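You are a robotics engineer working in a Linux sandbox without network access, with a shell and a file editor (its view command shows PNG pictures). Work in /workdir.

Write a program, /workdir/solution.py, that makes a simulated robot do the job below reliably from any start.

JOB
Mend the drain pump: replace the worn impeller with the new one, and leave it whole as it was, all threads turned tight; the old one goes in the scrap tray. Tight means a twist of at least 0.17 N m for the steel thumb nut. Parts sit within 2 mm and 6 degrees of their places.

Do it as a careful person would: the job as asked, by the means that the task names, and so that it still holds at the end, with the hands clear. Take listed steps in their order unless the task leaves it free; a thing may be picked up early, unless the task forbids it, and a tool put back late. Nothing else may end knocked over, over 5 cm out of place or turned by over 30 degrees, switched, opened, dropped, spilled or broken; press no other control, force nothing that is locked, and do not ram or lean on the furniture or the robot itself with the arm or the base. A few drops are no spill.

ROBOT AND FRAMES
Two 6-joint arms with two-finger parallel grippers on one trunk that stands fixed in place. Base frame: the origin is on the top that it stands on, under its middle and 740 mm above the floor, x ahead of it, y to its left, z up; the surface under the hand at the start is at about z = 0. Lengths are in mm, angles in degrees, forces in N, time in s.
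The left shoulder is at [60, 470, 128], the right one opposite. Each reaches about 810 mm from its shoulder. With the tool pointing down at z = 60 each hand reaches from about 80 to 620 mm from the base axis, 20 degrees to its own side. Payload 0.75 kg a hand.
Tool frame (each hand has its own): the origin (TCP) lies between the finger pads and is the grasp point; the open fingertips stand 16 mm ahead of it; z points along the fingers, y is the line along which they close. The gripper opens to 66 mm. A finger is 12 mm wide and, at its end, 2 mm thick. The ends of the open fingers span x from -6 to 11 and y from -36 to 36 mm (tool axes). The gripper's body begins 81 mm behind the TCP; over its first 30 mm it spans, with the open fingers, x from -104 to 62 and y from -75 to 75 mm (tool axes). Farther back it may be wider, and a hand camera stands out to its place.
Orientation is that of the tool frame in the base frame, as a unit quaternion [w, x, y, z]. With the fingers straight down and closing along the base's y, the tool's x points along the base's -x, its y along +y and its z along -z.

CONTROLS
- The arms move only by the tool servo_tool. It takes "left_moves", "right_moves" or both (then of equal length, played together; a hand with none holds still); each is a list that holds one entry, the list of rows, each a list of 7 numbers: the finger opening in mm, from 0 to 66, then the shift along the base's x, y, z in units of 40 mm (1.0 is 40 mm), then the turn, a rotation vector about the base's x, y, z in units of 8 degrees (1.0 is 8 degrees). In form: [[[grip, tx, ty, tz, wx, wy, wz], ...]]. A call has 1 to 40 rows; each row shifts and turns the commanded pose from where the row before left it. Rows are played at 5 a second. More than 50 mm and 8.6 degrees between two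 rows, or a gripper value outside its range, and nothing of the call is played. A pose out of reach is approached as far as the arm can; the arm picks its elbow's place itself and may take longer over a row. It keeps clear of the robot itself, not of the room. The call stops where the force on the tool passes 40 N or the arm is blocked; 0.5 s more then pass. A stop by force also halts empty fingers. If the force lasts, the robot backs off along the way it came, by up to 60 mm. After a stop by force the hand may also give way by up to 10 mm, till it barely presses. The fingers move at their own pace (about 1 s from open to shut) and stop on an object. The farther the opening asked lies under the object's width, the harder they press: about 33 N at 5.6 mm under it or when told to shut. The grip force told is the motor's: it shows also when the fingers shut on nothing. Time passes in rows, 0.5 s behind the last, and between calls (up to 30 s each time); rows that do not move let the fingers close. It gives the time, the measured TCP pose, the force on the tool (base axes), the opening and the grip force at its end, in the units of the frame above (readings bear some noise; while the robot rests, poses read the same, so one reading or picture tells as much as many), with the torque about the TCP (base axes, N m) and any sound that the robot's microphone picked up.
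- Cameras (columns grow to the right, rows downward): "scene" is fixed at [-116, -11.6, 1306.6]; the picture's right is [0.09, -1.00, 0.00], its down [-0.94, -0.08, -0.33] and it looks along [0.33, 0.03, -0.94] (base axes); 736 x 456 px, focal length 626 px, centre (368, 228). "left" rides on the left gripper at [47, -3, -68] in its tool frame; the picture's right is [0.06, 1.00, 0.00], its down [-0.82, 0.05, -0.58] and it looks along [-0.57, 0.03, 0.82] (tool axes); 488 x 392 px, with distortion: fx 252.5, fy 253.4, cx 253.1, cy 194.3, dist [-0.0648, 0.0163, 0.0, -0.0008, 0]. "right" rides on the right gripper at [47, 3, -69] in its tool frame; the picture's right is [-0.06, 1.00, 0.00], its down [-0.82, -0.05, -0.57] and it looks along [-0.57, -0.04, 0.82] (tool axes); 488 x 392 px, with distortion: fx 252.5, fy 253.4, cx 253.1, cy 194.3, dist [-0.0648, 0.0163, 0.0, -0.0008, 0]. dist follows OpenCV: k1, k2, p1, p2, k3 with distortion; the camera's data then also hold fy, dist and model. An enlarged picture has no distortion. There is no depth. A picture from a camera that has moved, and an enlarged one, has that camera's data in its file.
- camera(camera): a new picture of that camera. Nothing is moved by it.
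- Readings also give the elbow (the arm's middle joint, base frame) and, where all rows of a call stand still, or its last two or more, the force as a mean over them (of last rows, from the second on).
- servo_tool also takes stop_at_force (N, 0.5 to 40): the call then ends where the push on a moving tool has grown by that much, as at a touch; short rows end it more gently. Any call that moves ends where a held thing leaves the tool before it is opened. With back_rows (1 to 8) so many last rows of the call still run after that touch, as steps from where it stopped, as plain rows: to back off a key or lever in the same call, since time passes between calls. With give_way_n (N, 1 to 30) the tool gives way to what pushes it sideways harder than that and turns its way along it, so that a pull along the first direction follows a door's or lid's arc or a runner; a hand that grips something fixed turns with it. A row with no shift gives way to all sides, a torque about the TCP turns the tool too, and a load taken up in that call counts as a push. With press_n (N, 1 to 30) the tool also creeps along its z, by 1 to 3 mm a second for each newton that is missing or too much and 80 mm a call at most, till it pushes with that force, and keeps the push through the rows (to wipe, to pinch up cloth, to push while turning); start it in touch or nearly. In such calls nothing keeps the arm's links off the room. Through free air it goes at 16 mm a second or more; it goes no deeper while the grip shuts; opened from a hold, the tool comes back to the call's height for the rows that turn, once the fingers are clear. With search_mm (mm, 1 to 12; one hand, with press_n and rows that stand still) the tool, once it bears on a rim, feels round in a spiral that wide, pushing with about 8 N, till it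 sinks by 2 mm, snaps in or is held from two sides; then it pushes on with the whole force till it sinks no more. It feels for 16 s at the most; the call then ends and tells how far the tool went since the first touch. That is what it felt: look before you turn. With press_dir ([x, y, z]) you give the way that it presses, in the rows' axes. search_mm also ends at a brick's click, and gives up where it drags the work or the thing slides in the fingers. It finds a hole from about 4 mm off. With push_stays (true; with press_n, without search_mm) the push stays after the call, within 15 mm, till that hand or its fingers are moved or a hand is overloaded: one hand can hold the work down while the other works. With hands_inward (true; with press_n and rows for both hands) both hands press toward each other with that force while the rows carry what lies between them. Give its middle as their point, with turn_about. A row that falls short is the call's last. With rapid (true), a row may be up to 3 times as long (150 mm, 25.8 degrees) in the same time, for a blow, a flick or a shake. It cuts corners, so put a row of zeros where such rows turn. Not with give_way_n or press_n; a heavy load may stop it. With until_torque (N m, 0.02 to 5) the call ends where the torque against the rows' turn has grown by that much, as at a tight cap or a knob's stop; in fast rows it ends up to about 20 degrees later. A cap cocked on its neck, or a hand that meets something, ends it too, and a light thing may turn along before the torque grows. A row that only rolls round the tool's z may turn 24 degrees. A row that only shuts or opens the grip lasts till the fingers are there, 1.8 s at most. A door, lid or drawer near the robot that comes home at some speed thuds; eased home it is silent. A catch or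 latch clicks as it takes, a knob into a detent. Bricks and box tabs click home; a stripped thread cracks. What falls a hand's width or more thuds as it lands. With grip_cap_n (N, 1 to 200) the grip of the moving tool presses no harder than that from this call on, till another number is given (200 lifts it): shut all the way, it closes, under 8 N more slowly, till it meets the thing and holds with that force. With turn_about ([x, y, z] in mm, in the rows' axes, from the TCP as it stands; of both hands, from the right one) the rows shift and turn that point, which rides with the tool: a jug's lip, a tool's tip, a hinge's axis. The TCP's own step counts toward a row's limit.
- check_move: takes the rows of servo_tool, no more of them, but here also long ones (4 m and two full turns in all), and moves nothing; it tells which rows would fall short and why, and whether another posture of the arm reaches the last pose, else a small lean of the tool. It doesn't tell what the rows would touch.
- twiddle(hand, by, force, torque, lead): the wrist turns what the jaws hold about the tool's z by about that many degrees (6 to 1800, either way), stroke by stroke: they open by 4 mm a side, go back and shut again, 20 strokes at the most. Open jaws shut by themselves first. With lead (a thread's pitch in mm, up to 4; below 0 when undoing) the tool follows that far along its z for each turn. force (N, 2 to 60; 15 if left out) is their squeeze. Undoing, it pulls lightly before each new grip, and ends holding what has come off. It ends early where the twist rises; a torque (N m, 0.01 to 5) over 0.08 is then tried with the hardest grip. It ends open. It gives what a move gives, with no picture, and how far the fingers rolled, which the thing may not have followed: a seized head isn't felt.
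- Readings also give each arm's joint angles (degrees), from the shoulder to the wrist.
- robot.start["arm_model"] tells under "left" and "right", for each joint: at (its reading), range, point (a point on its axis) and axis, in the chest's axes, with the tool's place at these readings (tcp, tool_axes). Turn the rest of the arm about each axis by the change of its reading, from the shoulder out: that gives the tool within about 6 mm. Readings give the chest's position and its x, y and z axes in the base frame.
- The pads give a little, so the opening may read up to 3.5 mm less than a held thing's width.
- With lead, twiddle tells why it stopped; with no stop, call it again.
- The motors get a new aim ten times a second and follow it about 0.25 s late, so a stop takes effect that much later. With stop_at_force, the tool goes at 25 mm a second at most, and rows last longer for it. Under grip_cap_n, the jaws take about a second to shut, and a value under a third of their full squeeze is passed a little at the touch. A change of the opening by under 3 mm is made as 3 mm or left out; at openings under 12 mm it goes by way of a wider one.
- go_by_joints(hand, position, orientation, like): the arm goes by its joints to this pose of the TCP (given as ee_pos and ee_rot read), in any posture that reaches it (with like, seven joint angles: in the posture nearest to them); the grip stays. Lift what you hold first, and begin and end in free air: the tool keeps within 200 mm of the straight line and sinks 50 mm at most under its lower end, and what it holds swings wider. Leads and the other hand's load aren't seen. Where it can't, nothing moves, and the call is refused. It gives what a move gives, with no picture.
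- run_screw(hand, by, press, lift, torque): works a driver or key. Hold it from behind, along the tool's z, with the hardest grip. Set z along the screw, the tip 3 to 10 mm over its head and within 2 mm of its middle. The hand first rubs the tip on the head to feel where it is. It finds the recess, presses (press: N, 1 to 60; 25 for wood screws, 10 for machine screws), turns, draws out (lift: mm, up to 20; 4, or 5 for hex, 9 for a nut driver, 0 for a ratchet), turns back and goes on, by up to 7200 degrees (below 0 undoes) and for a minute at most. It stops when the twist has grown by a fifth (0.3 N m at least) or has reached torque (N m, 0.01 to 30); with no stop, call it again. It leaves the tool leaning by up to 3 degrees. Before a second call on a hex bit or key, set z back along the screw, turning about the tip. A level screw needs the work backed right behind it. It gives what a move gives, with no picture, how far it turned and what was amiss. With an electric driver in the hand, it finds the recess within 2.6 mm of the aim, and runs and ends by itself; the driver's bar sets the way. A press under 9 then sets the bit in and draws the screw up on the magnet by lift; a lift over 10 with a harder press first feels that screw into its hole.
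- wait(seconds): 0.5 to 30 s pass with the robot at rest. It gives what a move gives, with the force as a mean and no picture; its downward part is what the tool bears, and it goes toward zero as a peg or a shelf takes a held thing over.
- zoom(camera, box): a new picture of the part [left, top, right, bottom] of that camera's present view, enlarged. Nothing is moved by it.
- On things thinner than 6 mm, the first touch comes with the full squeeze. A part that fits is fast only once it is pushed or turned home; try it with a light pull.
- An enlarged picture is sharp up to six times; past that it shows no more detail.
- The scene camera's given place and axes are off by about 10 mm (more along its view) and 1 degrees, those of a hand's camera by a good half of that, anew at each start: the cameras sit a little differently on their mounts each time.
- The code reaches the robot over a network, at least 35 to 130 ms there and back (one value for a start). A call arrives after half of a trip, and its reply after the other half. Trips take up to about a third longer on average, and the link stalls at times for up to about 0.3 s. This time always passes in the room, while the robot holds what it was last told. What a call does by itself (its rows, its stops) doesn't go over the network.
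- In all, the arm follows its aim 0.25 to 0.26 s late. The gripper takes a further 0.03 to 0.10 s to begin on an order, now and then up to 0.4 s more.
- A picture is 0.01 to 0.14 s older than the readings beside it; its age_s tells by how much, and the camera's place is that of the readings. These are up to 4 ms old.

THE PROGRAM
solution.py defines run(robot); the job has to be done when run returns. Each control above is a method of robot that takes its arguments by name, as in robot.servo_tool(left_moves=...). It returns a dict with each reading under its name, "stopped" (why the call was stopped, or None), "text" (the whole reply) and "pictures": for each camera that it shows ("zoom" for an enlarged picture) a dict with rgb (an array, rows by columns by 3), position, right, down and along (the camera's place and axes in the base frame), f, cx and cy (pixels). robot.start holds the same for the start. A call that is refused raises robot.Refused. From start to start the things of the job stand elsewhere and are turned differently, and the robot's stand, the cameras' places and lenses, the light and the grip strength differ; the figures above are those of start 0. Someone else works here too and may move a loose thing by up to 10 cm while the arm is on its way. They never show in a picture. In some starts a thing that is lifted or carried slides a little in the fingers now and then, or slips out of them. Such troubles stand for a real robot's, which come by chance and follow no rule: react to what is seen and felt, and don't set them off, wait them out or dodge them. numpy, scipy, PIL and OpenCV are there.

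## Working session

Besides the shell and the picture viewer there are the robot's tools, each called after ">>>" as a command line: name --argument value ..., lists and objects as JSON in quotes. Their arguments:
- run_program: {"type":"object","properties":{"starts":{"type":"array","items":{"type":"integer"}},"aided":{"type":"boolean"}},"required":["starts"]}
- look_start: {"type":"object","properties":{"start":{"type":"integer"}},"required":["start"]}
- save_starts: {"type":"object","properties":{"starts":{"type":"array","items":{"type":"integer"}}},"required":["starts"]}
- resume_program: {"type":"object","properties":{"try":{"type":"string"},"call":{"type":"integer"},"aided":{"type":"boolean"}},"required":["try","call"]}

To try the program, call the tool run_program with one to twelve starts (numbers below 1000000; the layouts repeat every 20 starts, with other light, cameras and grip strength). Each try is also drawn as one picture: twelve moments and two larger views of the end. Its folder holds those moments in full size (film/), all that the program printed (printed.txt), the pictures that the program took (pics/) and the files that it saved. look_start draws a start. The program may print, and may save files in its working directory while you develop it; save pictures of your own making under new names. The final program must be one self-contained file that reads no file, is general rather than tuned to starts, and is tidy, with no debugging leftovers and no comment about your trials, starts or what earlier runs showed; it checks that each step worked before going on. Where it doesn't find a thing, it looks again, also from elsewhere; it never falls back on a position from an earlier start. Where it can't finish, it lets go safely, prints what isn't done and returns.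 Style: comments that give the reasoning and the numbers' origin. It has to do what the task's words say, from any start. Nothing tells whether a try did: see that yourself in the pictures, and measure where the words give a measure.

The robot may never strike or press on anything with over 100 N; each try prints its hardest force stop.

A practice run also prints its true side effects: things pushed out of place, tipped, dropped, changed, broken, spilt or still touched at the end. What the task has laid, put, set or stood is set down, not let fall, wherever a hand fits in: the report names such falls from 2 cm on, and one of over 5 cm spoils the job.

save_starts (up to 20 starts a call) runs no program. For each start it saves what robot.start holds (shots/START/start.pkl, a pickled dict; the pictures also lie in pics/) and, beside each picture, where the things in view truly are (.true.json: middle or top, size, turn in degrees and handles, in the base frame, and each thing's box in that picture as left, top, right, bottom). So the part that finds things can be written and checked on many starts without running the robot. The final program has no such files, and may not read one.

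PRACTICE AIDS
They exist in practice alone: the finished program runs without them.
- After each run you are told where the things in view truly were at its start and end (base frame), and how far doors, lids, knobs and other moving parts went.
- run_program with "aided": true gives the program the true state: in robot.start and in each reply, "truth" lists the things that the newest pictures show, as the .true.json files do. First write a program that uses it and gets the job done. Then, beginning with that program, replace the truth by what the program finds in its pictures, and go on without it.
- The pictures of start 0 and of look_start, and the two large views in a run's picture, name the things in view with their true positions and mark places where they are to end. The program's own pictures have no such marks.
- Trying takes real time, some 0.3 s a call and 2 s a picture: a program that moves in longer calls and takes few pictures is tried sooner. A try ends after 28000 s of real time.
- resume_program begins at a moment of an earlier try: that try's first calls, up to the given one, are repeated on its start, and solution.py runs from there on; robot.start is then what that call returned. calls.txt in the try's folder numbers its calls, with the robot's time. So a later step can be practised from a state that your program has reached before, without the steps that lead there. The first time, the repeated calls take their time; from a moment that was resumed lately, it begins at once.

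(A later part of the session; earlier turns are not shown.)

```bash
cd /workdir && cat src/e_job.py
```

```text
# ---------------------------------------------------------------- the parts, and seeing them

PITCH, THREAD = 1, 6  # a nut comes free 6 mm above its seat, after six turns
TIGHT = 0.28  # the 0.17 N m that are asked, and a margin for a reading that is good to 0.05
FOUND = 0.58  # a right fit finds 0.6 to 0.95 of a model's edges, a wrong one about 0.4
# Colours, as ranges of green / red and blue / red that allow for the cameras' casts.
GREY, BROWN, TEAL = ((0.9, 1.25), (0.77, 1.35)), ((0.65, 0.97), (0.35, 0.77)), ((1.7, 4), (1.4, 4))


@dataclass(eq=False)
class Part:
    name: str
    solids: list
    colour: tuple
    radius: float
    seat: np.ndarray  # where its foot sits in the pump's frame
    play: float  # how loosely it sits there
    entry: float  # how far above its seat it first meets the pump
    grips: tuple  # at which heights and across how many mm it can be held, the usual one first
    lying: tuple  # the tilts at which it can come to rest after a fall, from its outline and its centre of mass
    squeeze: float = 33
    wiggle: float = 7  # by how many degrees it is turned to and fro as it goes in
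    push: float = 5  # and with how many N at the most
    rest: float = 0  # how far above its seat it stands when it is put on
    ears: float = 0  # how far they stand out beyond the radius
    fitted: bool = True  # on or in its seat
    pose: np.ndarray = None  # where it is while it is neither fitted nor held
    hand: Hand = None  # the hand that takes it off and fits it
    misses: int = 0  # how often the fingers have missed it

    def __post_init__(self):
        self.offset = np.zeros(3)  # from its seat, while it is fitted
        self.pinch, self.width = self.grips[0]
        self.points = skeleton(self.solids, 4)
        self.height = self.points[:, 2].max()

    @property
    def rise(self):
        return self.offset[2]

    @property
    def seated(self):
        """Home, or for a nut at least on its thread and not on top of its stud."""
        return self.fitted and self.rise <= 1.6 * self.rest

    def middle(self, T):
        return apply(T, self.height / 2 * UP)

    def lowest(self, T):
        return apply(T, self.points)[:, 2].min()

    def resting(self, R, point):
        """Its pose when it is turned by R and rests on the level of this point, with its middle over it."""
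        T = pose(R, point - self.middle(pose(R)))
        return shift(z=point[2] - self.lowest(T)) @ T

    def box(self, T, margin=0):
        corners = apply(T, around(np.zeros(3), self.radius + self.ears, 0, self.height))
        return np.vstack([around(corner, margin, 0, 0) for corner in corners])

    def surroundings(self, point, radius):
        """A box that holds the part wherever it lies within radius of this point."""
        return around(point, radius + self.radius + self.ears, 0, 2 * self.radius)

    def footing(self, T):
        """The middles of circles of the part's radius that cover it at T."""
        return apply(T, [(x, 0, self.height / 2) for x in (-self.ears, 0, self.ears)])

    def shows_its_colour(self, view, T, others):
        inside = apply(T, np.vstack([solid.middle + 0.7 * (skeleton([solid], 4) - solid.middle) for solid in self.solids]))
        pixels = view.project(inside[unhidden(view, inside, others)])
        col, row = pixels[view.shows(pixels)].astype(int).T
        rgb = view.rgb[row, col] + 3.0
        return len(rgb) > 5 and all(lo < np.median(rgb[:, k] / rgb[:, 0]) < hi for k, (lo, hi) in enumerate(self.colour, 1))

    def fits(self, view, poses, radius, others, slack):
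        """The best fits of the part in a picture, from these poses and all within radius of them."""
        if self.ears:  # first its round body, then their direction
            poses, radius = [T @ pose(rot_z(yaw)) for T in search(view, self.solids[:3], poses, radius, step=2)
                             for yaw in range(-90, 90, 3)], 2
        fits = (fit(view, self.solids, T, (12, 8, 5, 3, 2), others, slack, self.height / 2 * UP)
                for T in search(view, self.solids, poses, radius, step=max(1.5, radius / 35)))
        return [(T, score) for T, score in fits if self.shows_its_colour(view, T, others)]


class Bench:
    """What is known of the things on the table, and the looking that keeps it true."""

    def __init__(self, robot):
        state = dict(robot.start)
        self.left, self.right = self.hands = [Hand(robot, name, state) for name in ("left", "right")]
        self.nuts = [Part("thumb nut", NUT, GREY, radius=12, seat=np.array([x, 0, 95.3]), play=0.4, entry=16.1,
                          grips=((11, 23),), lying=(50, 90, 180), rest=THREAD) for x in (-STUD, STUD)]
        self.cover = Part("cover", COVER, GREY, radius=31, seat=89.2 * UP, play=0.6, entry=22.2, ears=41,
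                          grips=((35, 29), (3, 61)), lying=(109, 127, 143, 180), wiggle=1.2)
        self.strainer = Part("strainer", STRAINER, TEAL, radius=30, seat=82.1 * UP, play=0.6, entry=4.1,
                             grips=((19, 39), (5.6, 59)), lying=(120, 180), squeeze=14)  # thin plastic
        self.worn, self.new = (Part(name, IMPELLER, colour, radius=24, seat=68.2 * UP, play=0.1, entry=15.5,
                                    grips=((20.5, 15), (1.7, 46)), lying=(127, 180), wiggle=40, push=11)
                               for name, colour in (("worn impeller", BROWN), ("new impeller", GREY)))
        self.new.fitted = False
        self.parts = [*self.nuts, self.cover, self.strainer, self.worn, self.new]
        self.pump = self.table = self.tray = None

    def home(self, part, above=0):
        return self.pump @ shift(*(part.seat + above * UP))

    def place(self, part):
        hand = self.holder(part)
        return hand.pose @ hand.held if hand else self.home(part) @ shift(*part.offset) if part.fitted else part.pose

    def pump_solids(self, without=None):
        return MOTOR + [solid.moved(part.seat + part.offset) for part in self.parts
                        if part.fitted and part is not without for solid in part.solids]

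    def lying_about(self, without=None):
        return [part for part in self.parts if part is not without and not part.fitted and part.pose is not None]

    def bodies(self, without):
        return [(self.pump_solids(without), self.pump), *((part.solids, part.pose) for part in self.lying_about(without))]

    def other(self, hand):
        return self.right if hand is self.left else self.left

    def hand_for(self, point):
        return min(self.hands, key=lambda hand: hand.distance(point))

    def holder(self, part):
        return next((hand for hand in self.hands if hand.part is part), None)

    def carried(self, hand):
        return [(hand.part.solids, self.place(hand.part))] if hand.part else []

    def obstacles(self, part):
        """Points on the edges of the pump, the scrap tray and the other parts."""
        bodies = [*self.bodies(part), ([OUTLET], self.pump), ([SCRAP_TRAY], self.tray)]
        return np.vstack([apply(T, skeleton(solids, 10)) for solids, T in bodies])

    def faults(self, hand, T, width, obstacles):
        """A count of what speaks against the hand being at T, opened for this width: its reach, and whatever
        it would come too near to. The robot's pole stands on the base's axis."""
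        if not hand.at_ease(T):
            return 1000
        body = apply(T, BODY)
        return (within_hand(apply(inv(T), obstacles), min(66, width + 17)).sum() + self.table.near_leaflet(body, 25).sum()
                + 20 * ((norm(body[:, :2], axis=1) < 75) | (body[:, 2] < 10)).sum())

    def go(self, hand, target, **options):
        """Brings one hand to a pose, with the other out of its way. The fingers, or what they hold, pass 25 mm
        over the pump and whatever has fallen on it."""
        top = max([137 if self.cover.fitted else 112] + [apply(part.pose, part.points)[:, 2].max() for part in self.lying_about()])
        hanging = max(apply(T, PINCH)[2] - hand.part.lowest(T @ hand.held) for T in (hand.pose, target)) if hand.part else 5
        self.other(hand).park()
        hand.travel(target, top + 25 + hanging, **options)

    # -------- from high up

    def find_pump(self, hand, inward):
        """Looks for the pump round its last place and at whatever is as yellow as its coils. Returns the
        picture and the pose, or None. The leaflet's drawings of it fit by up to 0.55, so more is asked."""
        def guesses():
            if self.pump is not None:
                yield self.pump[:3, 3] + 30 * UP, 110, [self.pump @ pose(rot_z(yaw)) for yaw in range(-30, 31, 6)], 0.62
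            whole = hand.look()
            for pixel, _ in blobs(colour_masks(whole.rgb)["yellow"], 5)[:4]:
                coils, eye = whole.on_plane(pixel, COILS[2]), whole.pose[:3, 3]
                if min(norm(coils - other.shoulder) for other in self.hands) < 680:
                    # Until it is calibrated, the camera's aim is up to 7 degrees off, and so the distance by 12 %.
                    yield coils, 15, [pose(rot_z(yaw), eye + k * (coils - eye)) @ shift(*-COILS)
                                      for k in (0.88, 1, 1.12) for yaw in range(0, 360, 6)], 0.7
        self.other(hand).park()
        hand.overlook(inward if self.pump is None else inward - 55 - hand.side * hand.azimuth(self.pump[:3, 3]))
        solids = self.pump_solids()
        for middle, radius, poses, enough in guesses():
            view = hand.look(around(middle, radius / 2 + 85, 30, 70), 4)
            T, score = best(fit(view, solids, T, (14, 10, 8, 6, 4, 3, 2), (), (40, 8), 60 * UP)
                            for T in search(view, solids, poses, radius, step=3, count=5))
            if T is not None: note("found", score, middle, T[:3, 3], bearing(T[:3, 0]), tilt(T), view=view, items=[(solids, T)])  # DBG
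            if score >= enough:
                return view, T
        return None

    def calibrate(self, hand, view, T):
        """Learns the hand's errors from this and four closer sightings of the pump. Returns the pump's pose,
        or None if they disagree."""
        solids, sightings = self.pump_solids(), [(view.read, inv(view.pose) @ T)]
        pump, misfit = hand.calibrate(sightings, T)
        further = max(0, 0.7 * (hand.distance(pump[:3, 3]) - 540))  # a leaning hand keeps off
        for distance, roll in ((140, 0), (100, -70), (100, 70), (90, 0)):
            hand.travel(hand.watching(apply(pump, 100 * UP), distance + further, roll), 0)
            view = hand.look(apply(pump, PUMP_BOX), 25)
            turned = [pump @ pose(rot_z(yaw)) for yaw in (-8, -4, 0, 4, 8)]
            T, score = best(fit(view, solids, T, (12, 8, 6, 4, 3, 2), (), (20, 8), 90 * UP)
                            for T in [pump] + search(view, solids, turned, 40, step=2, count=2))
            note("cal", score, apply(T, 100 * UP) - apply(pump, 100 * UP), rotvec(T[:3, :3] @ pump[:3, :3].T), view=view, items=[(solids, T)])  # DBG
            if score < FOUND:
                return None
            sightings.append((view.read, inv(view.pose) @ T))
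            pump, misfit = hand.calibrate(sightings, pump)
        note("calibrated", misfit, hand.offsets, (hand.mount - hand.given_mount)[:3, 3], pump[:3, 3], bearing(pump[:3, 0]))  # DBG
        return pump if misfit < 1.5 else None

    def calibrate_hands(self):
        for hand in self.hands:
            for inward in (15, 35, 55):  # another background helps where the fingers show badly
                hand.overlook(inward)
                if hand.see_fingers():
                    break
            else:
                raise Trouble(f"the {hand.name} camera does not show its fingers")
            hand.park()
        pumps = {}
        for inward in (55, 55, 35, 75):  # the coils may face away from the first hand
            for hand in self.hands:
                found = hand not in pumps and self.find_pump(hand, inward)
                pump = self.calibrate(hand, *found) if found else None
                if pump is not None:
                    self.pump = pumps[hand] = pump
        if len(pumps) < 2:
            raise Trouble("the pump is not to be seen")

        # One hand's sightings can't tell the error of its first joint, but the two hands have to agree.
        def turned(angles):
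            return [turn_at(rot_z(a), hand.shoulder) @ pumps[hand] for a, hand in zip(angles, pumps)]

        def misses(angles):
            apart = inv(turned(angles)[0]) @ turned(angles)[1]
            return np.r_[angles / 0.7, apart[:2, 3] / 2, bearing(apart[:3, 0]) / 0.7]
        angles = least_squares(misses, np.zeros(2)).x
        note("tie", angles, misses(angles))  # DBG
        if norm(misses(angles)) < 6:  # else the pump was moved between the two
            self.pump = turned(angles)[1]
            for hand, angle in zip(pumps, angles):
                hand.offsets[0] += angle

    def find_pump_again(self, part):
        """Finds the pump after a mishap with this part, which may or may not be on it."""
        for hand, _ in itertools.product(sorted(self.hands, key=lambda hand: hand.distance(self.pump[:3, 3])), range(2)):
            found = self.find_pump(hand, 55)
            if found:
                self.pump = upright(found[1])
                self.pump[2, 3] = 0
                return
            part.fitted = not part.fitted and self.seat_free(part)
        raise Trouble("the pump is not to be seen")

    def survey(self):
        """Maps the table anew, finds the scrap tray and gives each part to a hand that reaches its seat upright.
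        The scrap tray is on the right and the parts tray on the left, so an impeller may have to change hands."""
        views, pump = [], (self.pump_solids(), self.pump)
        for hand in sorted(self.hands, key=lambda hand: hand.station == 15):
            self.other(hand).park()
            for inward in (65, 15):
                hand.overlook(inward)
                views.append(hand.look())
        self.table = Table(views, pump)
        self.tray = best(find_tray(view, (320, -250), 250, [pump]) for view in views)[0]
        for part in self.parts:
            seat = self.home(part)[:3, 3]
            wish = {self.worn: self.right, self.new: self.left}.get(part, self.hand_for(self.pump[:3, 3]))
            part.hand = wish if wish.distance(seat) < 545 else self.hand_for(seat)
        note("plan", self.tray[:3, 3], [p.hand.name for p in self.parts])  # DBG

    # -------- from close by

    def see_pump(self, hand, without=None):
        """Refreshes the pump's pose as this hand sees it from where it is. A part whose height is in doubt
        is left out of the fit."""
        view, solids, others = hand.look(apply(self.pump, PUMP_BOX)), self.pump_solids(without), self.carried(hand)
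        if without:
            others.append((without.solids, self.place(without)))

        def refine(T):
            return fit(view, solids, T, (10, 6, 4, 3, 2), others, (8, 8, 2, 0.5, 0.5, 5), 90 * UP)
        T, score = refine(self.pump)
        if score < 0.75:
            turned = [self.pump @ pose(rot_z(yaw)) for yaw in range(-12, 13, 3)]
            T, score = best([(T, score), *map(refine, search(view, solids, turned, 30, others))])
        note("pump", score, apply(T, 100 * UP) - apply(self.pump, 100 * UP), rotvec(T[:3, :3] @ self.pump[:3, :3].T), view=view, items=[(solids, T), *others])  # DBG
        if score < FOUND:
            raise Trouble("the pump is not where it was")
        self.pump = T
        return view

    def see_fitted(self, hand, part):
        """Measures how a part stands on the pump; False if it isn't there. One picture tells little of
        distance, so the part is taken to be on its axis, and one that is then found home (no point of its
        rim over 2.3 mm high, of which 0.7 are the picture's error) to be at its seat's height."""
        view, others = self.see_pump(hand, part), [(self.pump_solids(part), self.pump)]

        def refine(z, sideways, upward):
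            T, score = fit(view, part.solids, self.home(part, z), (4, 3, 2), others,
                           (sideways, sideways, upward, 2 * part.play, 2 * part.play, 1))
            return inv(self.home(part)) @ T, score
        T, score = best(refine(z, part.play, 3) for z in np.arange(0, part.entry + 2, 2.5))
        note("fitted", part.name, score, T[:3, 3], tilt(T), view=view, items=[(part.solids, self.home(part) @ T), *others])  # DBG
        # The pump's own rims can stand in for two thirds of a part's edges, but not of the impeller's.
        if score < (0.55 if part.solids is IMPELLER else 0.72) or not part.shows_its_colour(view, self.home(part) @ T, others):
            return False
        if part.rest or T[2, 3] + part.radius * np.sin(np.radians(tilt(T))) > 2.3:
            part.offset = max(0, T[2, 3]) * UP
        else:
            part.offset = refine(0, 2 * part.play, 0.05)[0][:3, 3] * [1, 1, 0]
        return True

    def see_held(self, hand):
        """Refreshes the held part's pose in the fingers, where it may have slid or tipped."""
        part = hand.part
        view = hand.look(part.box(self.place(part), 5))
        view.pose = hand.mount  # so the fit is in the tool's frame, where the pads centre the part in y
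        pinch = apply(inv(hand.held), PINCH)

        def refine(x=0, z=0, tip=0):
            return fit(view, part.solids, shift(x, 0, z) @ turn_at(rot([0, tip, 0]), PINCH) @ hand.held,
                       (24, 14, 8, 5, 3, 2), slack=(4, 1, 4, 1.5, 5, 5), pivot=pinch)
        held, score = refine()
        if score < 0.68:
            held, score = best(itertools.starmap(refine, itertools.product((-4, 0, 4), (0, 5), (-15, 0, 15))))
        note("held", score, apply(held, pinch), swing(-UP, held[:3, 2]), view=view, items=[(part.solids, held)])  # DBG
        if score >= FOUND:
            hand.held = held

    def see(self, hand, part, radius):
        """Refreshes the pose of a part that should be within radius of where it was."""
        if part.fitted:
            return self.see_pump(hand)
        view, standing = hand.look(part.box(part.pose, radius)), tilt(part.pose) < 1
        slack = (5, 5, 2, 1, 1, 5) if standing else (5, 5)
        T, score = best(part.fits(view, [part.pose], radius, [(self.pump_solids(), self.pump)], slack))
        note("loose", part.name, score, *([] if T is None else [T[:3, 3], T[:3, 3] - part.pose[:3, 3], tilt(T)]), view=view, items=[(part.solids, part.pose if T is None else T)])  # DBG
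        if score < FOUND:
            raise Trouble(f"the {part.name} is not where it was")
        part.pose = upright(T) if standing else T

    # -------- parts that have got away

    def seat_free(self, part):
        return not any(other.fitted and (other.seat == part.seat).all() for other in self.parts if other is not part)

    def on_pump(self, part):
        """Looks whether a part is in or squarely over its seat."""
        part.fitted = self.seat_free(part)
        if part.fitted:
            self.go(part.hand, part.hand.watching(apply(self.home(part), part.pinch * UP), 75))
            part.fitted = self.see_fitted(part.hand, part)
        return part.fitted

    def seek(self, views, part, point, radius):
        """Looks in these pictures for a part that lies any way up, within radius of a point and about on its level.

        A round part seen from one end fits part of its model seen from the other, so the pose that accounts for
        the most edges wins, not the one that misses the fewest.
        """
        others, unsure, found = self.bodies(part), 3 if point[2] < 10 else 12, []
        places = [other.middle(self.place(other)) for other in self.parts if other is not part and self.place(other) is not None]

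        def length(view, T):  # of the edges that should show; their points are 4 pixels apart
            return 4 * len(match(view, part.solids, T, others)[0]) * norm(part.middle(T) - view.pose[:3, 3]) / view.f
        for view in views:
            claim(view, others)
        for view, tip in itertools.product(views, (0, 25, *part.lying)):  # at 25 degrees it leans on something
            poses = [part.resting(rot_z(yaw) @ rot([tip, 0, 0]), point) for yaw in range(0, 360, 20 if tip % 180 else 360)]
            for T, score in part.fits(view, poses, radius, others, (8, 8, unsure, 8, 8, 10)):
                if score >= FOUND and length(view, T) > 4 * part.radius:
                    evidence = length(view, T) * (score - 0.5)
                    for second in (second for second in views if second is not view):
                        T, score = fit(second, part.solids, T, (14, 8, 5, 3, 2), others, (2, 2), part.height / 2 * UP)
                        evidence += length(second, T) * (score - 0.5)
                    if part.lowest(T) > -5 and all(norm(part.middle(T) - place) > 15 for place in places):
                        found.append((T, evidence))
        T, evidence = best(found)
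        for view in views: note("seek", part.name, point, *([] if T is None else [part.middle(T), part.lowest(T), tilt(T), round(evidence), sorted({(round(tilt(T) / 5) * 5, int(round(e, -1))) for T, e in found}, key=lambda x: -x[1])[:5]]), view=view, items=[(part.solids, T) for T in [T] if T is not None])  # DBG
        if evidence < 2.5 * part.radius * (len(views) - 1) or T is None:  # a true pose gets over 5 times the radius
            return False
        part.pose = turn_at(rot(swing(T[:3, 2], UP)), part.middle(T)) @ T if tilt(T) < 6 else T
        return True

    def inspect(self, part, radius):
        """Seeks a part from close above the place where it is thought to be. It is seen from two sides, for one
        picture of a circle leaves two ways in which it may be tipped."""
        middle, views, obstacles = part.middle(part.pose), [], self.obstacles(part)
        hand, point = self.hand_for(middle), np.r_[middle[:2], max(0, part.lowest(part.pose))]
        for side in (1, -1):
            poses = [hand.watching(middle, distance, side * roll) for distance in (100, 130, 170) for roll in (70, 100, 40)]
            self.go(hand, next((T for T in poses if not self.faults(hand, T, 66, obstacles)), poses[-1]))
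            views.append(hand.look(part.surroundings(point, radius)))
        return self.seek(views, part, point, radius)

    def find_loose(self, part, near):
        """Looks for a part from above this point, from above the pump and then over the whole table. Each odd
        patch in a picture is enlarged, and so are the point and the pump, on which a part could hardly be
        told apart. What seems to be the part has to be borne out from close by."""
        near, pump = near * [1, 1, 0], self.pump[:3, 3] * [1, 1, 0]
        hands = sorted(self.hands, key=lambda hand: hand.distance(near))
        stations = [(hands[0], hands[0].watching(near, 230), [(near, 55)]),
                    (self.hand_for(pump), self.hand_for(pump).watching(pump + 50 * UP, 190),
                     [(pump + level * UP, 85) for level in (88, 112, 0, 48, 132)]),
                    *((hand, hand.overlooking(inward, lean), []) for hand in hands
                      for inward, lean in ((65, 15), (15, 15), (10, -10), (60, -10)))]
        for hand, station, places in stations:
            part.pose = None
            self.go(hand, station)
            things = [point for point in odd_things(hand.look(), self.bodies(part))
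                      if self.hand_for(point).distance(point) < 740 and not self.table.near_leaflet(point, 4)]
            things = sorted(things, key=lambda point: norm(point - near))[:6]
            for point, radius in [(point + self.table.floor(point) * UP, 30) for point in things] + places:
                if self.seek([hand.look(part.surroundings(point, radius))], part, point, radius):
                    if self.inspect(part, 15):
                        return
                    part.pose = None
                    self.go(hand, station)
        part.pose = shift(*near)
        raise Trouble(f"the {part.name} is not to be found")
```

```bash
cd /workdir && cat src/f_work.py
```

```text
# ---------------------------------------------------------------- the work

class Job(Bench):

    # -------- how to take a part, and where to leave it

    def bound_for(self, part):
        """The hand that is to bring a loose part to its last place, and that place."""
        return (self.right, self.tray) if part is self.worn else (part.hand, self.home(part, part.entry + 5))

    def grasps(self, hand, part, at, to=None):
        """Ways to take a loose part that is at this pose, each as the tool's slant against the part's axis, its
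        pose and the width between the pads. First come those that suit the pose `to`, where the wrist is to
        be straight and may have to lean for the reach; then the others, the least slanted first."""
        yaw, least = hand.azimuth(at[:3, 3]), 0
        if to is not None:
            there = apply(to, part.pinch * UP)
            least = hand.lean_needed(tool(there, hand.azimuth(there), at=PINCH), 18)
            if part.ears:
                yaw += wrap(hand.azimuth(there) + bearing(at[:3, 0]) - bearing(to[:3, 0]) - yaw, 180)
        if 15 < tilt(at) < 170:  # the pads are to close level
            yaw = bearing(at[:3, 2])
        tipped, own = rot(swing(UP, at[:3, 2])), apply(at, part.points)
        slants = [least, least + 7, least + 14] + [sign * slant for slant in range(0, 181, 7) for sign in (1, -1)]
        for slant, (height, width), turn in itertools.product(slants, part.grips, TURNS):
            centre = apply(at, height * UP)
            T = turn_at(tipped, centre) @ tool(centre, yaw + turn, slant, PINCH)
            if T[2, 2] < -0.64 and (width == part.width or tilt(at) > 100):  # the tool leans by 50 degrees at the most
                lift = max(0, own[:, 2].min() + 1.5 - apply(T, FINGERTIP * [1, 0, 1])[:, 2].min())
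                T = shift(z=lift) @ T
                near = apply(inv(T), own)
                if (lift < 4 and not within_hand(near[np.abs(near[:, 1]) > width / 2 + 2], 70, 1).any()
                        and hand.spare_reach(T @ shift(z=-65)) > -25):  # from where the hand comes
                    yield slant - least, T, width

    def grasp(self, hand, part, to=None):
        """The best way to take a part: its faults, slant, tool pose and width. After a miss the next best is tried."""
        if part.fitted:
            here = apply(self.place(part), part.pinch * UP)
            points = [here] if to is None else [here, apply(to, part.pinch * UP)]
            lean = max(hand.lean_needed(tool(point, hand.azimuth(point), at=PINCH), 18) for point in points)
            return 0, 0, tool(here, hand.azimuth(here), lean, PINCH), part.width
        obstacles, options = self.obstacles(part), []
        for slant, T, width in self.grasps(hand, part, part.pose, to):
            options.append((self.faults(hand, T, width, obstacles), slant, T, width))
            if sum(option[0] == 0 for option in options) > part.misses:
                break
        if not options:
            raise Trouble(f"the fingers can't get at the {part.name}")
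        return sorted(options, key=lambda option: option[0])[min(part.misses, len(options) - 1)]

    def standing(self, hand, point, turn=0, tip=0):
        """The held part's pose on the level of this point, with the wrist turned and the part tipped so far."""
        R = (tool(point, hand.azimuth(point) + turn) @ hand.held)[:3, :3]
        slant = swing(UP, R[:, 2])
        return hand.part.resting(rot(tip * unit(slant) - slant) @ R, point)

    def spots(self, hand, taker, tip, margin):
        """Poses for the held part, tipped so far, with this margin round them on the bare mat or in the parts
        tray. They lie within easy reach and, unless another hand is to take the part, about 180 mm from the pump,
        where the gripper's body clears it."""
        part, table, obstacles = hand.part, self.table, self.obstacles(hand.part)
        room = table.room - max(part.radius, part.width / 2 + 15) - margin
        points = table.POINTS[::4, ::4].reshape(-1, 3)
        points = points[(np.abs(hand.distance(points) - 410) < 155) & (table.at(room, points) > 0)]
        if taker is hand:  # what both hands reach is kept free for parts that change hands
            cost = np.abs(norm(points - self.pump[:3, 3], axis=1) - 180) + 200 * (self.other(hand).distance(points) < 620)
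        else:
            cost = np.maximum(hand.distance(points), taker.distance(points))

        def serves(spot):
            footing = part.footing(spot)
            return (table.at(room, footing).min() > 0  # and a finger needs 22 mm between two parts
                    and all(norm(footing[:, None] - other.footing(other.pose), axis=2).min()
                            > part.radius + other.radius + 22 + margin for other in self.lying_about())
                    and not self.faults(hand, spot @ inv(hand.held), hand.width, obstacles))
        for point in points[np.argsort(cost)][:150]:
            poses = (self.standing(hand, point + table.floor(point) * UP, turn, tip) for turn in TURNS)
            yield from itertools.islice(filter(serves, poses), 1)

    def free_spot(self, hand):
        """A pose in which to leave the held part, so that it can be taken again and be brought on its way.

        The tool can lean by a good 40 degrees either way before its body nears the table, so a fallen part is
        turned by about 80 degrees at a time, and settles on its foot or in the nearest pose that it can lie in.
        """
        part, slant = hand.part, norm(swing(-UP, hand.held[:3, 2]))
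        obstacles = np.vstack([self.obstacles(part), *(apply(self.home(nut), nut.points) for nut in self.nuts)])
        for tip in (tip for tip in range(0, 181, 10) if abs(tip - slant) < 46):
            rest = min((0, *part.lying), key=lambda rest: abs(rest - tip))
            takers = [(hand, None)] if rest else [self.bound_for(part), (hand, None)]
            for (taker, to), margin in itertools.product(takers, (50, 25, 8) if tip else (25, 8)):
                for spot in self.spots(hand, taker, tip, margin):
                    ways = self.grasps(taker, part, spot if rest else upright(spot), to)
                    ways = itertools.takewhile(lambda way: abs(way[0]) < rest - 30 or 0 <= way[0] < 15, ways)
                    if any(not self.faults(taker, T, width, obstacles) for _, T, width in ways):
                        note("spot", spot[:3, 3], tip, margin, slant, hand.roll(spot @ inv(hand.held)), taker.name, to is not None)  # DBG
                        return spot
        raise Trouble(f"there is no free place for the {part.name}")

    # -------- taking and setting down

    def reach_for(self, hand, part, to=None):
        """Brings the open fingers round a part, with a look from 65 mm and one from 20 mm before it. Returns
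        the width that they are to shut on."""
        for _ in range(3):
            before, (faults, slant, grasp, width) = self.place(part), self.grasp(hand, part, to)
            note("grasp", hand.name, faults, slant, width, hand.roll(grasp), tilt(grasp @ pose(DOWN)))  # DBG
            self.go(hand, hand.within_reach(grasp @ shift(z=-65), 8), grip=min(66, width + 17))
            self.see(hand, part, 30)
            if norm((self.place(part) - before)[:3, 3]) < 10:
                break
        pinch = apply(inv(before) @ grasp, PINCH)

        def followed():
            return shift(*(apply(self.place(part), pinch) - apply(before, pinch))) @ grasp
        near = hand.within_reach(followed() @ shift(z=-20), 8)
        hand.move(near)
        hand.trim(near, within=(2, 5, 2))
        self.see(hand, part, 8)
        hand.nudge(*hand.error(followed()), rows=3)
        hand.trim(followed())
        return width

    def take(self, hand, part, to=None):
        """Takes a part off the pump or the table, to be brought to this pose."""
        width = self.reach_for(hand, part, to)
        if abs(hand.set_grip(0, grip_cap_n=part.squeeze) - width) > 2.5:
            note("missed", hand.gap, view=hand.look())  # DBG
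            part.misses += 1
            raise Trouble(f"the fingers miss the {part.name}")
        hand.part, hand.held, hand.width = part, inv(hand.pose) @ self.place(part), width
        if part.fitted:
            self.pull(hand, part.entry + 10)
        else:
            hand.rise(25)
        part.fitted, part.pose, part.misses = False, None, 0
        self.see_held(hand)

    def fetch(self, part):
        """Gets a part into the hand that is to bring it to its last place, held as that place asks. A part that
        has fallen over, or that the hand gets at only aslant or not at all, is first stood in a better place."""
        hand, to = self.bound_for(part)
        for attempt in range(6):
            first = part.hand
            if not part.fitted:
                ways = {each: self.grasp(each, part, to if each is hand else None) for each in (hand, self.other(hand))}
                faults, slant = ways[hand][:2]
                if not faults and (0 <= slant < 15 or attempt > 3 and abs(slant) < 30):
                    return self.take(hand, part, to)
                first = min(ways, key=lambda each: (ways[each][0], max(35, abs(ways[each][1]))))
            elif first is hand:
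                return self.take(hand, part, to)
            self.take(first, part)
            self.put_down(first, self.free_spot(first))
        raise Trouble(f"the {part.name} can't be brought into the {hand.name} hand")

    def let_go(self, hand):
        hand.part = None
        hand.set_grip(min(66, hand.width + 14))
        hand.back_out(32)

    def put_down(self, hand, spot):
        """Lowers the held part into this pose on a level surface and lets go of it."""
        part, floor = hand.part, hand.part.lowest(spot)
        self.go(hand, hand.within_reach(shift(z=25) @ spot @ inv(hand.held), 3))
        self.see_held(hand)
        low = shift(z=12) @ spot @ inv(hand.held)
        hand.move(low)
        hand.trim(low, within=(6, 6, 2.5))
        free = hand.force[2]
        for _ in range(3):
            above = part.lowest(self.place(part)) - floor
            note("down", above, hand.force)  # DBG
            if above < 1.5 or hand.force[2] - free > 4:  # the readings' height is good to 1.5 mm
                break
            hand.nudge(-(above + 1) * UP, rows=int(above / 5) + 1)
        part.pose = part.resting(spot[:3, :3], np.r_[part.middle(self.place(part))[:2], floor])
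        self.let_go(hand)
        if tilt(spot) < 1 and hand.pose[2, 2] < -0.85:
            self.see(hand, part, 8)
        elif not self.inspect(part, 35):
            raise Trouble(f"the {part.name} is not where it was left")

    # -------- fitting

    def goal(self, hand, above):
        """The tool's pose that holds its part upright this far above its seat, with the wrist's roll kept."""
        part = hand.part
        home, now = self.home(part, above), self.place(part)
        yaw = bearing(now[:3, 0]) - bearing(home[:3, 0]) + hand.azimuth(home[:3, 3]) - hand.azimuth(now[:3, 3])
        return home @ pose(rot_z(180 * round(yaw / 180) if part.ears else yaw)) @ inv(hand.held)

    def off_axis(self, hand):
        """The held part's height over its seat, and the shift and turn that would bring it onto its axis."""
        above = (inv(self.home(hand.part)) @ self.place(hand.part))[2, 3]
        return (above, *hand.error(self.goal(hand, above), hand.held[:3, 3]))

    def line_up(self, hand):
        """Steers the part to within 0.7 mm of its axis while it comes down to 3 mm above the entry. Joints
        that keep moving the same way don't stick, and the chamfers take up 1.3 mm."""
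        for _ in range(12):
            above, offset, turn = self.off_axis(hand)
            clearance = above - hand.part.entry
            if clearance < 6 and norm(offset[:2]) < 0.7 and norm(turn) < 1:
                break
            hand.nudge(0.6 * offset - np.clip(0.6 * (clearance - 3), -3, 7) * UP, 0.6 * turn * (norm(turn) > 0.6),
                       hand.held[:3, 3])
        note("lined", _, above, offset, turn, hand.force)  # DBG

    def ease_in(self, hand):
        """Wiggles the part down as far as it can go without being screwed; False if it won't.

        The arm gives about 0.7 N for each mm that the command lies beyond it, so the push is bounded both by
        the force that is read and by that lead. A part that seems to pass its seat is sliding in the pads.
        """
        part, rest, free = hand.part, hand.part.rest, hand.force[2]
        above, offset, _ = self.off_axis(hand)
        lead = stalls = 0
        while above > rest - 1.5 and stalls < (5 if above > rest + 2 else 1 if part.push < 10 else 2):
            entered, force = above < part.entry - 2.5, hand.force
            down = min(7, max(above - rest, 0) + 4, 6 + 2 * part.push - lead) * (force[2] - free < part.push)
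            # Beyond the 6 N that friction can account for, a sideways force is given way to.
            aside = 0.6 * offset * (not entered) + 0.4 * unit(force * [1, 1, 0]) * max(0, norm(force[:2]) - 6)
            hand.wiggle(aside - down * UP, part.wiggle, 0 if entered or stalls < 2 else 1 + stalls)
            before, (above, offset, _) = above, self.off_axis(hand)
            lead += down - (before - above)
            stalls = stalls + 1 if before - above < 0.7 else 0
            note("ease", above, offset[:2], hand.force, down, lead, stalls)  # DBG
        hand.nudge(max(0, lead - 3) * UP)
        return above <= rest + 2

    def insert(self, hand):
        """Puts the held part into its place on the pump and lets go of it."""
        part, height = hand.part, hand.part.entry + 18
        ready = self.goal(hand, height) if part.ears else self.standing(hand, self.home(part, height)[:3, 3]) @ inv(hand.held)
        self.go(hand, hand.within_reach(ready, 2))
        for _ in range(4):
            self.see_pump(hand)
            self.see_held(hand)
            self.line_up(hand)
            if self.ease_in(hand):
                part.fitted, part.offset = True, part.rest * UP
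                return self.let_go(hand)
            self.pull(hand, part.entry + 15)
        raise Trouble(f"the {part.name} does not go into its place")

    def pull(self, hand, height):
        """Draws the held part up to this height over its seat. The impeller sits so tight on its shaft that a
        straight pull would lift the pump, so it is twisted off. The pump starts to tip at 8 N: a part that
        holds against 7 N is left where it is."""
        part, start = hand.part, hand.aim[2, 3]
        if part.solids is IMPELLER:
            ends = hand.roll_range(hand.pose)
            for sweep in range(16):
                if self.off_axis(hand)[0] > part.entry + 1:
                    break
                hand.spin_to(0.85 * ends[sweep % 2], rise=4 * (hand.force[2] > -7))
                note("pull", self.off_axis(hand)[0], hand.force)  # DBG
            hand.spin_to(0)
        for rise in (12, None):
            hand.rise(rise or max(0, height - self.off_axis(hand)[0]) + 8)
            note("lift", self.off_axis(hand)[0], hand.force)  # DBG
            if hand.force[2] < -7:
                hand.nudge((start - hand.aim[2, 3]) * UP, rows=8)
                part.fitted = True
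                self.let_go(hand)
                raise Trouble(f"the {part.name} does not come off")

    # -------- the nuts

    def take_hold(self, hand, nut, roll, squeeze, point=PINCH):
        """Rolls the open fingers to this angle, brings this point of them to the nut and shuts them. A light
        grip needs less centring, and a hand that is corrected at each stroke chases the pump over the mat."""
        hand.spin_to(roll)
        offset = apply(self.place(nut), nut.pinch * UP) - apply(hand.pose, point)
        hand.trim(shift(*offset) @ hand.pose, within=(2, 2.5, 9) if squeeze > 10 else (3.5, 3, 9))
        if abs(hand.set_grip(0, grip_cap_n=squeeze) - nut.width) > 2.5:
            raise Trouble("the fingers miss a thumb nut")

    def turn(self, hand, nut, angle, press=0, point=PINCH):
        """Turns the gripped nut clockwise by this angle and follows it along its thread. False if the
        fingers have come closer, for then they are sliding off its rim."""
        hand.spin(angle, -PITCH * angle / 360 - press, point)
        note("turn", angle, hand.gap, hand.twist, hand.force)  # DBG
        return hand.gap > nut.width - 1.6

    def gauge(self, hand, nut):
        """Lets go of the nut, straightens the wrist and measures how high the nut stands, to about 0.6 mm."""
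        hand.spin_to(0, grip=nut.width + 12)
        if not self.see_fitted(hand, nut):
            raise Trouble("a thumb nut is not on its stud")
        return nut.rise

    def unscrew(self, hand, nut):
        """Turns a nut back until it is seen a turn from the end of its thread, and then nearly two turns more.
        The first stroke has to break it loose; after that a light grip keeps the arm from dragging the pump."""
        self.reach_for(hand, nut)
        low, high = hand.roll_range(hand.pose)
        squeeze, beyond = 33, 0
        for _ in range(int(4 * 360 * THREAD / PITCH / (high - low))):
            self.take_hold(hand, nut, low, squeeze)
            self.turn(hand, nut, low - high)
            beyond += (high - low) * (nut.rise > THREAD - 1.1)
            squeeze = 10 if self.gauge(hand, nut) > 0.35 else 33
            if beyond > 600:
                return hand.rise(25)
        raise Trouble("a thumb nut does not come loose")

    def run_down(self, hand, nut):
        """Turns a nut on with a light grip until it is about half a turn above its seat."""
        low, high = hand.roll_range(hand.pose)
        left = np.inf
        for _ in range(int(4 * 360 * THREAD / PITCH / (high - low))):
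            if self.gauge(hand, nut) < 0.9 or left < high - low:
                return
            left = 360 * (nut.rise - 0.6) / PITCH
            self.take_hold(hand, nut, high, 10)
            self.turn(hand, nut, min(high - low, left), press=3 * (nut.rise > THREAD - 0.8))
        raise Trouble("a thumb nut does not take its thread")

    def tighten(self, hand, nut):
        """Feels for the nut's seat in short steps, then tightens it.

        Past the seat the twist grows by 0.022 N m a degree, and pads that slip round a tight nut walk off it.
        So it is held in their middle, 2 mm beside the tool's axis, and with 22 N, which slips at 0.26 N m
        and so bounds the twist of the step that meets the seat.
        """
        low, high = hand.roll_range(hand.pose)
        middle = PINCH + [2, 0, 0]
        for _ in range(6):
            hand.spin_to(0.6 * high)
            hand.spin(10)
            friction = hand.twist  # the last joint's own
            self.take_hold(hand, nut, 0.6 * high - 10, 22, middle)
            holds = True
            while holds and hand.twist - friction < 0.12 and hand.roll(hand.aim) > low + 45:
                holds = self.turn(hand, nut, 16, point=middle)
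            if holds and hand.twist - friction >= 0.12:
                hand.set_grip(0, grip_cap_n=33)
                for _ in range(9):
                    if not self.turn(hand, nut, 3, point=middle):
                        break
                    if hand.twist - friction > TIGHT:
                        note("tight", hand.twist - friction, friction)  # DBG
                        return
            self.gauge(hand, nut)
        raise Trouble("a thumb nut does not get tight")

    # -------- the steps of the job; each can be taken up again after a mishap

    def find_spare(self, part):
        if part.pose is None:
            self.find_loose(part, self.table.POINTS[self.table.blue].mean(0))

    def set_aside(self, part):
        if part.fitted:
            if part in self.nuts:
                self.unscrew(part.hand, part)
            self.take(part.hand, part)
            self.put_down(part.hand, self.free_spot(part.hand))

    def see_tray(self):
        hand = self.right
        self.go(hand, hand.watching(self.tray[:3, 3], 130))
        tray, share = find_tray(hand.look(), self.tray[:3, 3], 120, [(self.pump_solids(), self.pump), *self.carried(hand)])
        if share < 0.2:  # the fingers and the impeller hide half of it
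            raise Trouble("the scrap tray is not where it was")
        self.tray = tray

    def scrap(self, part):
        """Sees to it that the part stands in the scrap tray."""
        hand = self.right
        if not part.fitted:
            self.see_tray()
            if within_tray(self.tray, part.middle(part.pose)):
                return self.see(hand, part, 30)
        self.fetch(part)
        self.see_tray()
        spots, obstacles = [self.standing(hand, apply(self.tray, TRAY_FLOOR * UP), turn) for turn in TURNS], self.obstacles(part)
        self.put_down(hand, min(spots, key=lambda spot: self.faults(hand, spot @ inv(hand.held), hand.width, obstacles)))

    def put_on(self, part):
        if not part.seated:
            self.fetch(part)
            self.insert(part.hand)
            if not (self.see_fitted(part.hand, part) and part.seated):
                raise Trouble(f"the {part.name} does not sit right")

    def screw_on(self, nut):
        hand = nut.hand
        self.put_on(nut)
        self.reach_for(hand, nut)
        self.run_down(hand, nut)
        self.tighten(hand, nut)
        if self.gauge(hand, nut) > 2:
            self.unscrew(hand, nut)
            raise Trouble("a thumb nut jams above its seat")
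        hand.rise(25)

    def back_off(self):
        """Stands down what is still held, opens the fingers and parks both hands."""
        for hand in self.hands:
            part = hand.part
            if part and hand.gap > hand.width - 5:
                self.put_down(hand, self.free_spot(hand))
            elif part:
                part.pose, hand.part = self.place(part), None
            if hand.station is None:
                hand.set_grip(max(hand.gap, 45))
                hand.back_out(20)
            hand.park()

    def recover(self, part):
        """Looks anew at the pump, the table and the part."""
        self.back_off()
        self.find_pump_again(part)
        self.survey()
        if not self.on_pump(part):
            self.find_loose(part, self.home(part)[:3, 3] if part.pose is None else part.pose[:3, 3])

    def do(self, step, part):
        for attempt in range(7):
            try:
                if attempt:
                    self.recover(part)
                return step(part)
            except Trouble:
                trace()  # DBG
                if attempt == 6:
                    raise

    def mend(self):
        self.calibrate_hands()
        self.survey()
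        steps = [(self.find_spare, self.new),
                 *((self.set_aside, part) for part in (*self.nuts, self.cover, self.strainer)),
                 (self.scrap, self.worn),
                 *((self.put_on, part) for part in (self.new, self.strainer, self.cover)),
                 *((self.screw_on, nut) for nut in self.nuts),
                 (self.scrap, self.worn)]
        for k, (step, part) in enumerate(steps):
            stage(self, k, step.__name__, part)  # DBG
            self.do(step, part)
        self.back_off()
```

```bash
cd /workdir && cat dev/hook.py dev/log.py dev/full.py dev/drop.py dev/d1.py dev/sh.sh dev/ed.py; ls runs | tail -20
```

```text
# ======== dev hooks
import os, pickle, time, copyreg
np.set_printoptions(precision=2, suppress=True, linewidth=200)
import builtins
say=builtins.print
_LOG=[]
def print(*a):
    if not _LOG: _LOG.append(open('log.txt','w',buffering=1))
    say(*a,file=_LOG[0])
class Rec:
    me=None
    def __init__(s, robot): s.r=robot; s.start=robot.start; s.Refused=robot.Refused; s.n=0; s.clock=0; s.truth=robot.start.get('truth'); Rec.me=s
    def watch(s):
        old=s.__dict__.setdefault('old',{})
        for t in s.truth:
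            if 'centre' in t and t['name'].endswith(('tray','leaflet','motor')):
                x=np.r_[t['centre'],t['yaw'],t['tilt']]; o=old.setdefault(t['name'],x)
                if norm(o[:3]-x[:3])>4 or abs(o[4]-x[4])>2 or abs(wrap(o[3]-x[3]))>4: print(s.n,'TRUTH',t['name'],o,'->',x); old[t['name']]=x
    def loose(s):
        print(s.n,'TRUE',' | '.join('%s %s %d %d'%(t['name'].replace('steel thumb ','').replace(' impeller','').replace('pump ','').replace('lint ',''),' '.join('%d'%c for c in t['centre']),t['yaw'],t['tilt']) for t in s.truth or [] if 'centre' in t and not t['name'].endswith(('tray','leaflet','motor'))))
    def __getattr__(s, k):
        def f(**kw):
            r=getattr(s.r,k)(**kw); s.n+=1; s.clock=r.get('clock',s.clock)
            if r.get('truth'): s.truth=r['truth']; s.watch()
            e=[l for l in extra(r) if 'as much as was asked' not in l] if not r.get('pictures') else []
            if e: print('   [%d %s]'%(s.n,k),' | '.join(e)[:260])
            return r
        return f
VIEWS=[]
def keep(view,tag,**kw):
    d={k:v for k,v in view.__dict__.items() if k not in('image','unclaimed')}; d.update(kw,tag=tag); VIEWS.append(d)
def overlay(view,items,name=None,sc=2):
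    im=cv2.resize(view.rgb,None,fx=sc,fy=sc,interpolation=cv2.INTER_CUBIC)
    for k,(solids,T) in enumerate(items):
        _,px,_=match(view,solids,T,[o for j,o in enumerate(items) if j!=k],spacing=3)
        for u in np.round((px+.5)*sc-.5).astype(int): im[u[1],u[0]]=[(255,0,255),(255,255,0),(255,0,0),(0,255,255)][k%4]
    if name: cv2.imwrite(name+'.jpg',im[...,::-1],[cv2.IMWRITE_JPEG_QUALITY,93])
    return im
def note(tag,*a,view=None,items=()):
    n=Rec.me.n if Rec.me else 0
    if tag in('plan','seek','spot') and Rec.me: Rec.me.loose()
    print(n,'%.0f'%Rec.me.clock if Rec.me else '',tag,*[round(float(x),2) if isinstance(x,(float,np.floating)) else x for x in a])
    if view is not None and Rec.me:
        os.makedirs('v',exist_ok=True)
        while os.path.exists('v/%04d_%s.pkl'%(n,tag)): tag+='x'
        overlay(view,items,'v/%04d_%s'%(n,tag),1)
        d={k:v for k,v in view.__dict__.items() if k not in('image','unclaimed')}; d.update(tag=tag,poses=[T for _,T in items]); pickle.dump(d,open('v/%04d_%s.pkl'%(n,tag),'wb'))
def true_thing(robot,name): return [t for t in robot.truth or [] if t['name']==name and 'centre' in t]
def tt(robot,name): return [(t['centre'],t['yaw'],t['tilt']) for t in true_thing(robot,name)]
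def show(h,t=''):
    T=h.pose; print('  ',t,'n',h.robot.n,'p',T[:3,3],'lean',swing(-UP,T[:3,2])[:2],'F',h.value('ft_force'),'T',h.value('ft_torque'),'gap',h.gap,h.value('gripper_force'),'roll %.1f'%h.roll(h.read))
def extra(r): return [l for l in r['text'].split('\n') if not l.startswith(('left_','right_','chest','clock','head pan','left j','right j'))]
SOLIDS=('IMPELLER','STRAINER','COVER','NUT')
def mkview(d):
    v=View.__new__(View); v.__dict__.update(d); v.image=cv2.GaussianBlur(16*np.sqrt(v.rgb.astype(np.float32)+4),(0,0),0.7); v.unclaimed=np.ones(v.rgb.shape[:2],np.float32); return v
def save_job(job,name):
    ix=lambda p: None if p is None else job.parts.index(p)
    d=dict(n=Rec.me.n,state={k:v for k,v in job.left.state.items() if k!='pictures'},
        hands=[dict({k:v for k,v in h.__dict__.items() if k not in('robot','state')},part=ix(h.part)) for h in job.hands],
        parts=[{k:v for k,v in p.__dict__.items() if k in('fitted','pose','offset','spot','misses')}|{'hand':p.hand and p.hand.name} for p in job.parts],
        job={k:v for k,v in job.__dict__.items() if k not in('robot','left','right','hands','parts','nuts','cover','strainer','worn','new','table')},table=job.table and job.table.__dict__)
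    pickle.dump(d,open('ck_%s.pkl'%name,'wb')); print('CKPT',name,Rec.me.n)
def load_job(robot,path,start=8):
    d=pickle.load(open(path,'rb')); now=robot.start; robot.start=pickle.load(open('/workdir/shots/%d/start.pkl'%(start%20),'rb'))
    job=Job(robot); robot.start=now; robot.n=d['n']; st=job.left.state; st.update(d['state']); st.update(now)
    for h,x in zip(job.hands,d['hands']):
        h.__dict__.update(x); h.part=None if x.get('part') is None else job.parts[x['part']]
    for p,x in zip(job.parts,d.get('parts',[])): p.__dict__.update(x); p.hand=x.get('hand') and getattr(job,x['hand'])
    if d.get('table'): job.table=Table.__new__(Table); job.table.__dict__.update(d['table'])
    job.__dict__.update(d.get('job',{})); print('resume off',norm(np.array(d['state']['left_ee_pos'])-st['left_ee_pos']))
    return job,d
def map_picture(job,name='map'):
    t=job.table; im=np.zeros((*t.mat.shape,3),np.uint8); im[:]=70; im[t.blue]=(255,90,0); im[t.red]=(0,0,255); im[t.mat]=(60,140,60); im[t.from_leaflet<4]//=2
    im=cv2.resize(im,None,fx=2,fy=2,interpolation=cv2.INTER_NEAREST); P=lambda p:(int((p[1]+640)/2),int(p[0]/2))
    for p in job.parts:
        for q in [] if p.pose is None else p.footing(p.pose): cv2.circle(im,P(q),int(p.radius/2),(255,255,255) if p.hand is job.left else (255,0,255),1)
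    cv2.polylines(im,[np.array([P(p) for p in apply(job.pump,[(-80,-55,0),(80,-55,0),(80,55,0),(-80,55,0)])])],True,(255,255,255),1)
    if job.tray is not None: cv2.polylines(im,[np.array([P(p) for p in apply(job.tray,[(-75,-60,0),(75,-60,0),(75,60,0),(-75,60,0)])])],True,(255,255,255),1)
    cv2.imwrite(name+'.png',im[::-1,::-1])
def guarded(f):
    def run(robot):
        import traceback
        try: f(robot)
        except Exception: t=traceback.format_exc(); print(t); say('\n'.join(l[:160] for l in t.split('\n') if l.startswith('  File') or l[:1].isalpha() or l[:1]=='<')[-500:])
    return run
def trace():
    import traceback; t=traceback.extract_tb(sys.exc_info()[2]); m='MISHAP %d %s %s'%(Rec.me.n,sys.exc_info()[1],'>'.join(f.name for f in t)); print(m); say(m[:110]); Rec.me.loose()
import sys
def stage(job,k,name,part):
    save_job(job,str(k)); print('=== STAGE',k,name,part.name,Rec.me.n,'%.0f'%Rec.me.clock); Rec.stage=(k,name,part.name)
    if k==0: map_picture(job)
def rel(job,h,tag):
    T=inv(job.home(h.part))@h.pose@h.held
    print('  ',h.robot.n,tag,T[:3,3],'tilt',swing(UP,T[:3,2])[:2],'yaw %.1f'%bearing(T[:3,0]),'F',h.value('ft_force'),'t',h.state['clock']); return T[2,3]
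@guarded
def run(robot):
    robot=Rec(robot); job=Job(robot); t0=time.time()
    try: job.mend(); say('DONE')
    except Trouble as e: say('TROUBLE',e,getattr(Rec,'stage',''),robot.n); print('TROUBLE',e); save_job(job,'end')
    print('real',time.time()-t0)
def toss(job, part, rng, on_pump):
    hand = job.holder(part)
    for _ in range(300):
        if on_pump:
            point = job.home(part)[:3, 3] * [1, 1, 0] + heading(rng.uniform(0, 360)) * rng.uniform(5, 30) + ((140 if job.cover.fitted else 115) + 15) * UP
            T, angle = job.standing(hand, point) @ inv(hand.held), rng.uniform(0, 15)
        else:
            if _ == 0: spot = job.free_spot(hand)
            T, angle = shift(z=rng.uniform(70, 130)) @ job.standing(hand, spot[:3, 3], rng.choice(TURNS)) @ inv(hand.held), rng.uniform(55, 80)
        T = turn_at(rot(T[:3, 1] * rng.choice([-1, 1]) * angle), apply(T, PINCH)) @ T
        if not job.faults(hand, T, hand.width, job.obstacles(part)): break
    job.go(hand, T)
    part.pose, hand.part = job.place(part), None
    hand.set_grip(66); hand.set_grip(60)
    print('TOSSED', part.name, on_pump, angle, part.pose[:3, 3], Rec.me.n)
def exercise(job, part, rng, kinds):
    for kind in kinds:
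        state = {'tossed': False}
        def step(part):
            if part.fitted and part in job.nuts and part.rise < 5: job.unscrew(part.hand, part)
            job.fetch(part)
            if not state['tossed']:
                state['tossed'] = True; toss(job, part, rng, kind); raise Trouble('tossed')
            Rec.me.loose(); print('GOT', part.name, Rec.me.n)
            job.put_down(part.hand, job.free_spot(part.hand))
        job.do(step, part)
@guarded
def run(robot):
    seed = int(abs(robot.start['left_ee_pos'][0]) * 1000); rng = np.random.default_rng(seed)
    robot = Rec(robot); job = Job(robot); t0 = time.time()
    try:
        job.calibrate_hands(); job.survey(); map_picture(job); job.do(job.find_spare, job.new)
        PLAN(job, rng)
        say('DONE')
    except Trouble as e: say('TROUBLE', e, robot.n); print('TROUBLE', e); save_job(job, 'end')
    print('real', time.time() - t0)
def PLAN(job, rng):
    exercise(job, job.new, rng, [0])
    exercise(job, job.nuts[0], rng, [0, 0])
    job.do(job.set_aside, job.nuts[1])
    exercise(job, job.cover, rng, [0])
    exercise(job, job.strainer, rng, [0])
    exercise(job, job.worn, rng, [0])
#!/bin/bash
# sh.sh run from to name : short log with truth of one part only
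dev/lg.sh $1 $2 $3 'CKPT\|trim\|cal \|turn\|fingers \|pump \|fitted\| tray \| plan \|found\|stops so far: [0-9]*, the hardest at [0-9.]* N$' >/dev/null
awk -v a=$2 -v b=$3 '{n=$1+0; if ($1 ~ /^[0-9]+$/) cur=n; if (cur>=a && cur<=b) print}' runs/$1/log.txt | grep -v "CKPT\| trim \| cal \| turn \| fingers 0\| pump 0\| fitted \| tray \| plan \| found \| lift \|hardest at [0-9.]* N$\|${5:-NOTHING}" | python3 -c "
import sys,re
last=None
for l in sys.stdin:
    l=re.sub(r'\s+',' ',l.strip()).replace('[ ','[').replace(' ]',']').replace('thumb ','').replace(' impeller','')
    l=re.sub(r'np.float64.([0-9.-]*).',r'\1',l)
    l=re.sub(r'(\d\d)\.\d+',r'\1',l)
    if ' TRUE ' in l:
        t=' | '.join(p for p in l.split(' TRUE ')[1].split(' | ') if p.startswith('$4'))
        if t==last: continue
        last=t; l='   T '+t
    elif ' seek ' in l:
        if l==globals().get('ls'): continue
        ls=l
    print(l[:175])
"
def sub(f,a,b):
    f='/workdir/'+f; s=open(f).read(); assert s.count(a)==1,(f,a[:60],s.count(a)); open(f,'w').write(s.replace(a,b))
def between(f,a,b,new):
    f='/workdir/'+f; s=open(f).read(); assert s.count(a)==1,(f,a[:60],s.count(a)); i=s.index(a); j=s.index(b,i+1); open(f,'w').write(s[:i]+new+s[j:])
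032_start18
032_start19
032_start5
033_start12
033_start13
033_start9
034_start14
034_start16
034_start17
034_start19
034_start2
034_start4
034_start6
034_start8
035_start12
035_start13
035_start18
035_start3
035_start5
035_start9
```

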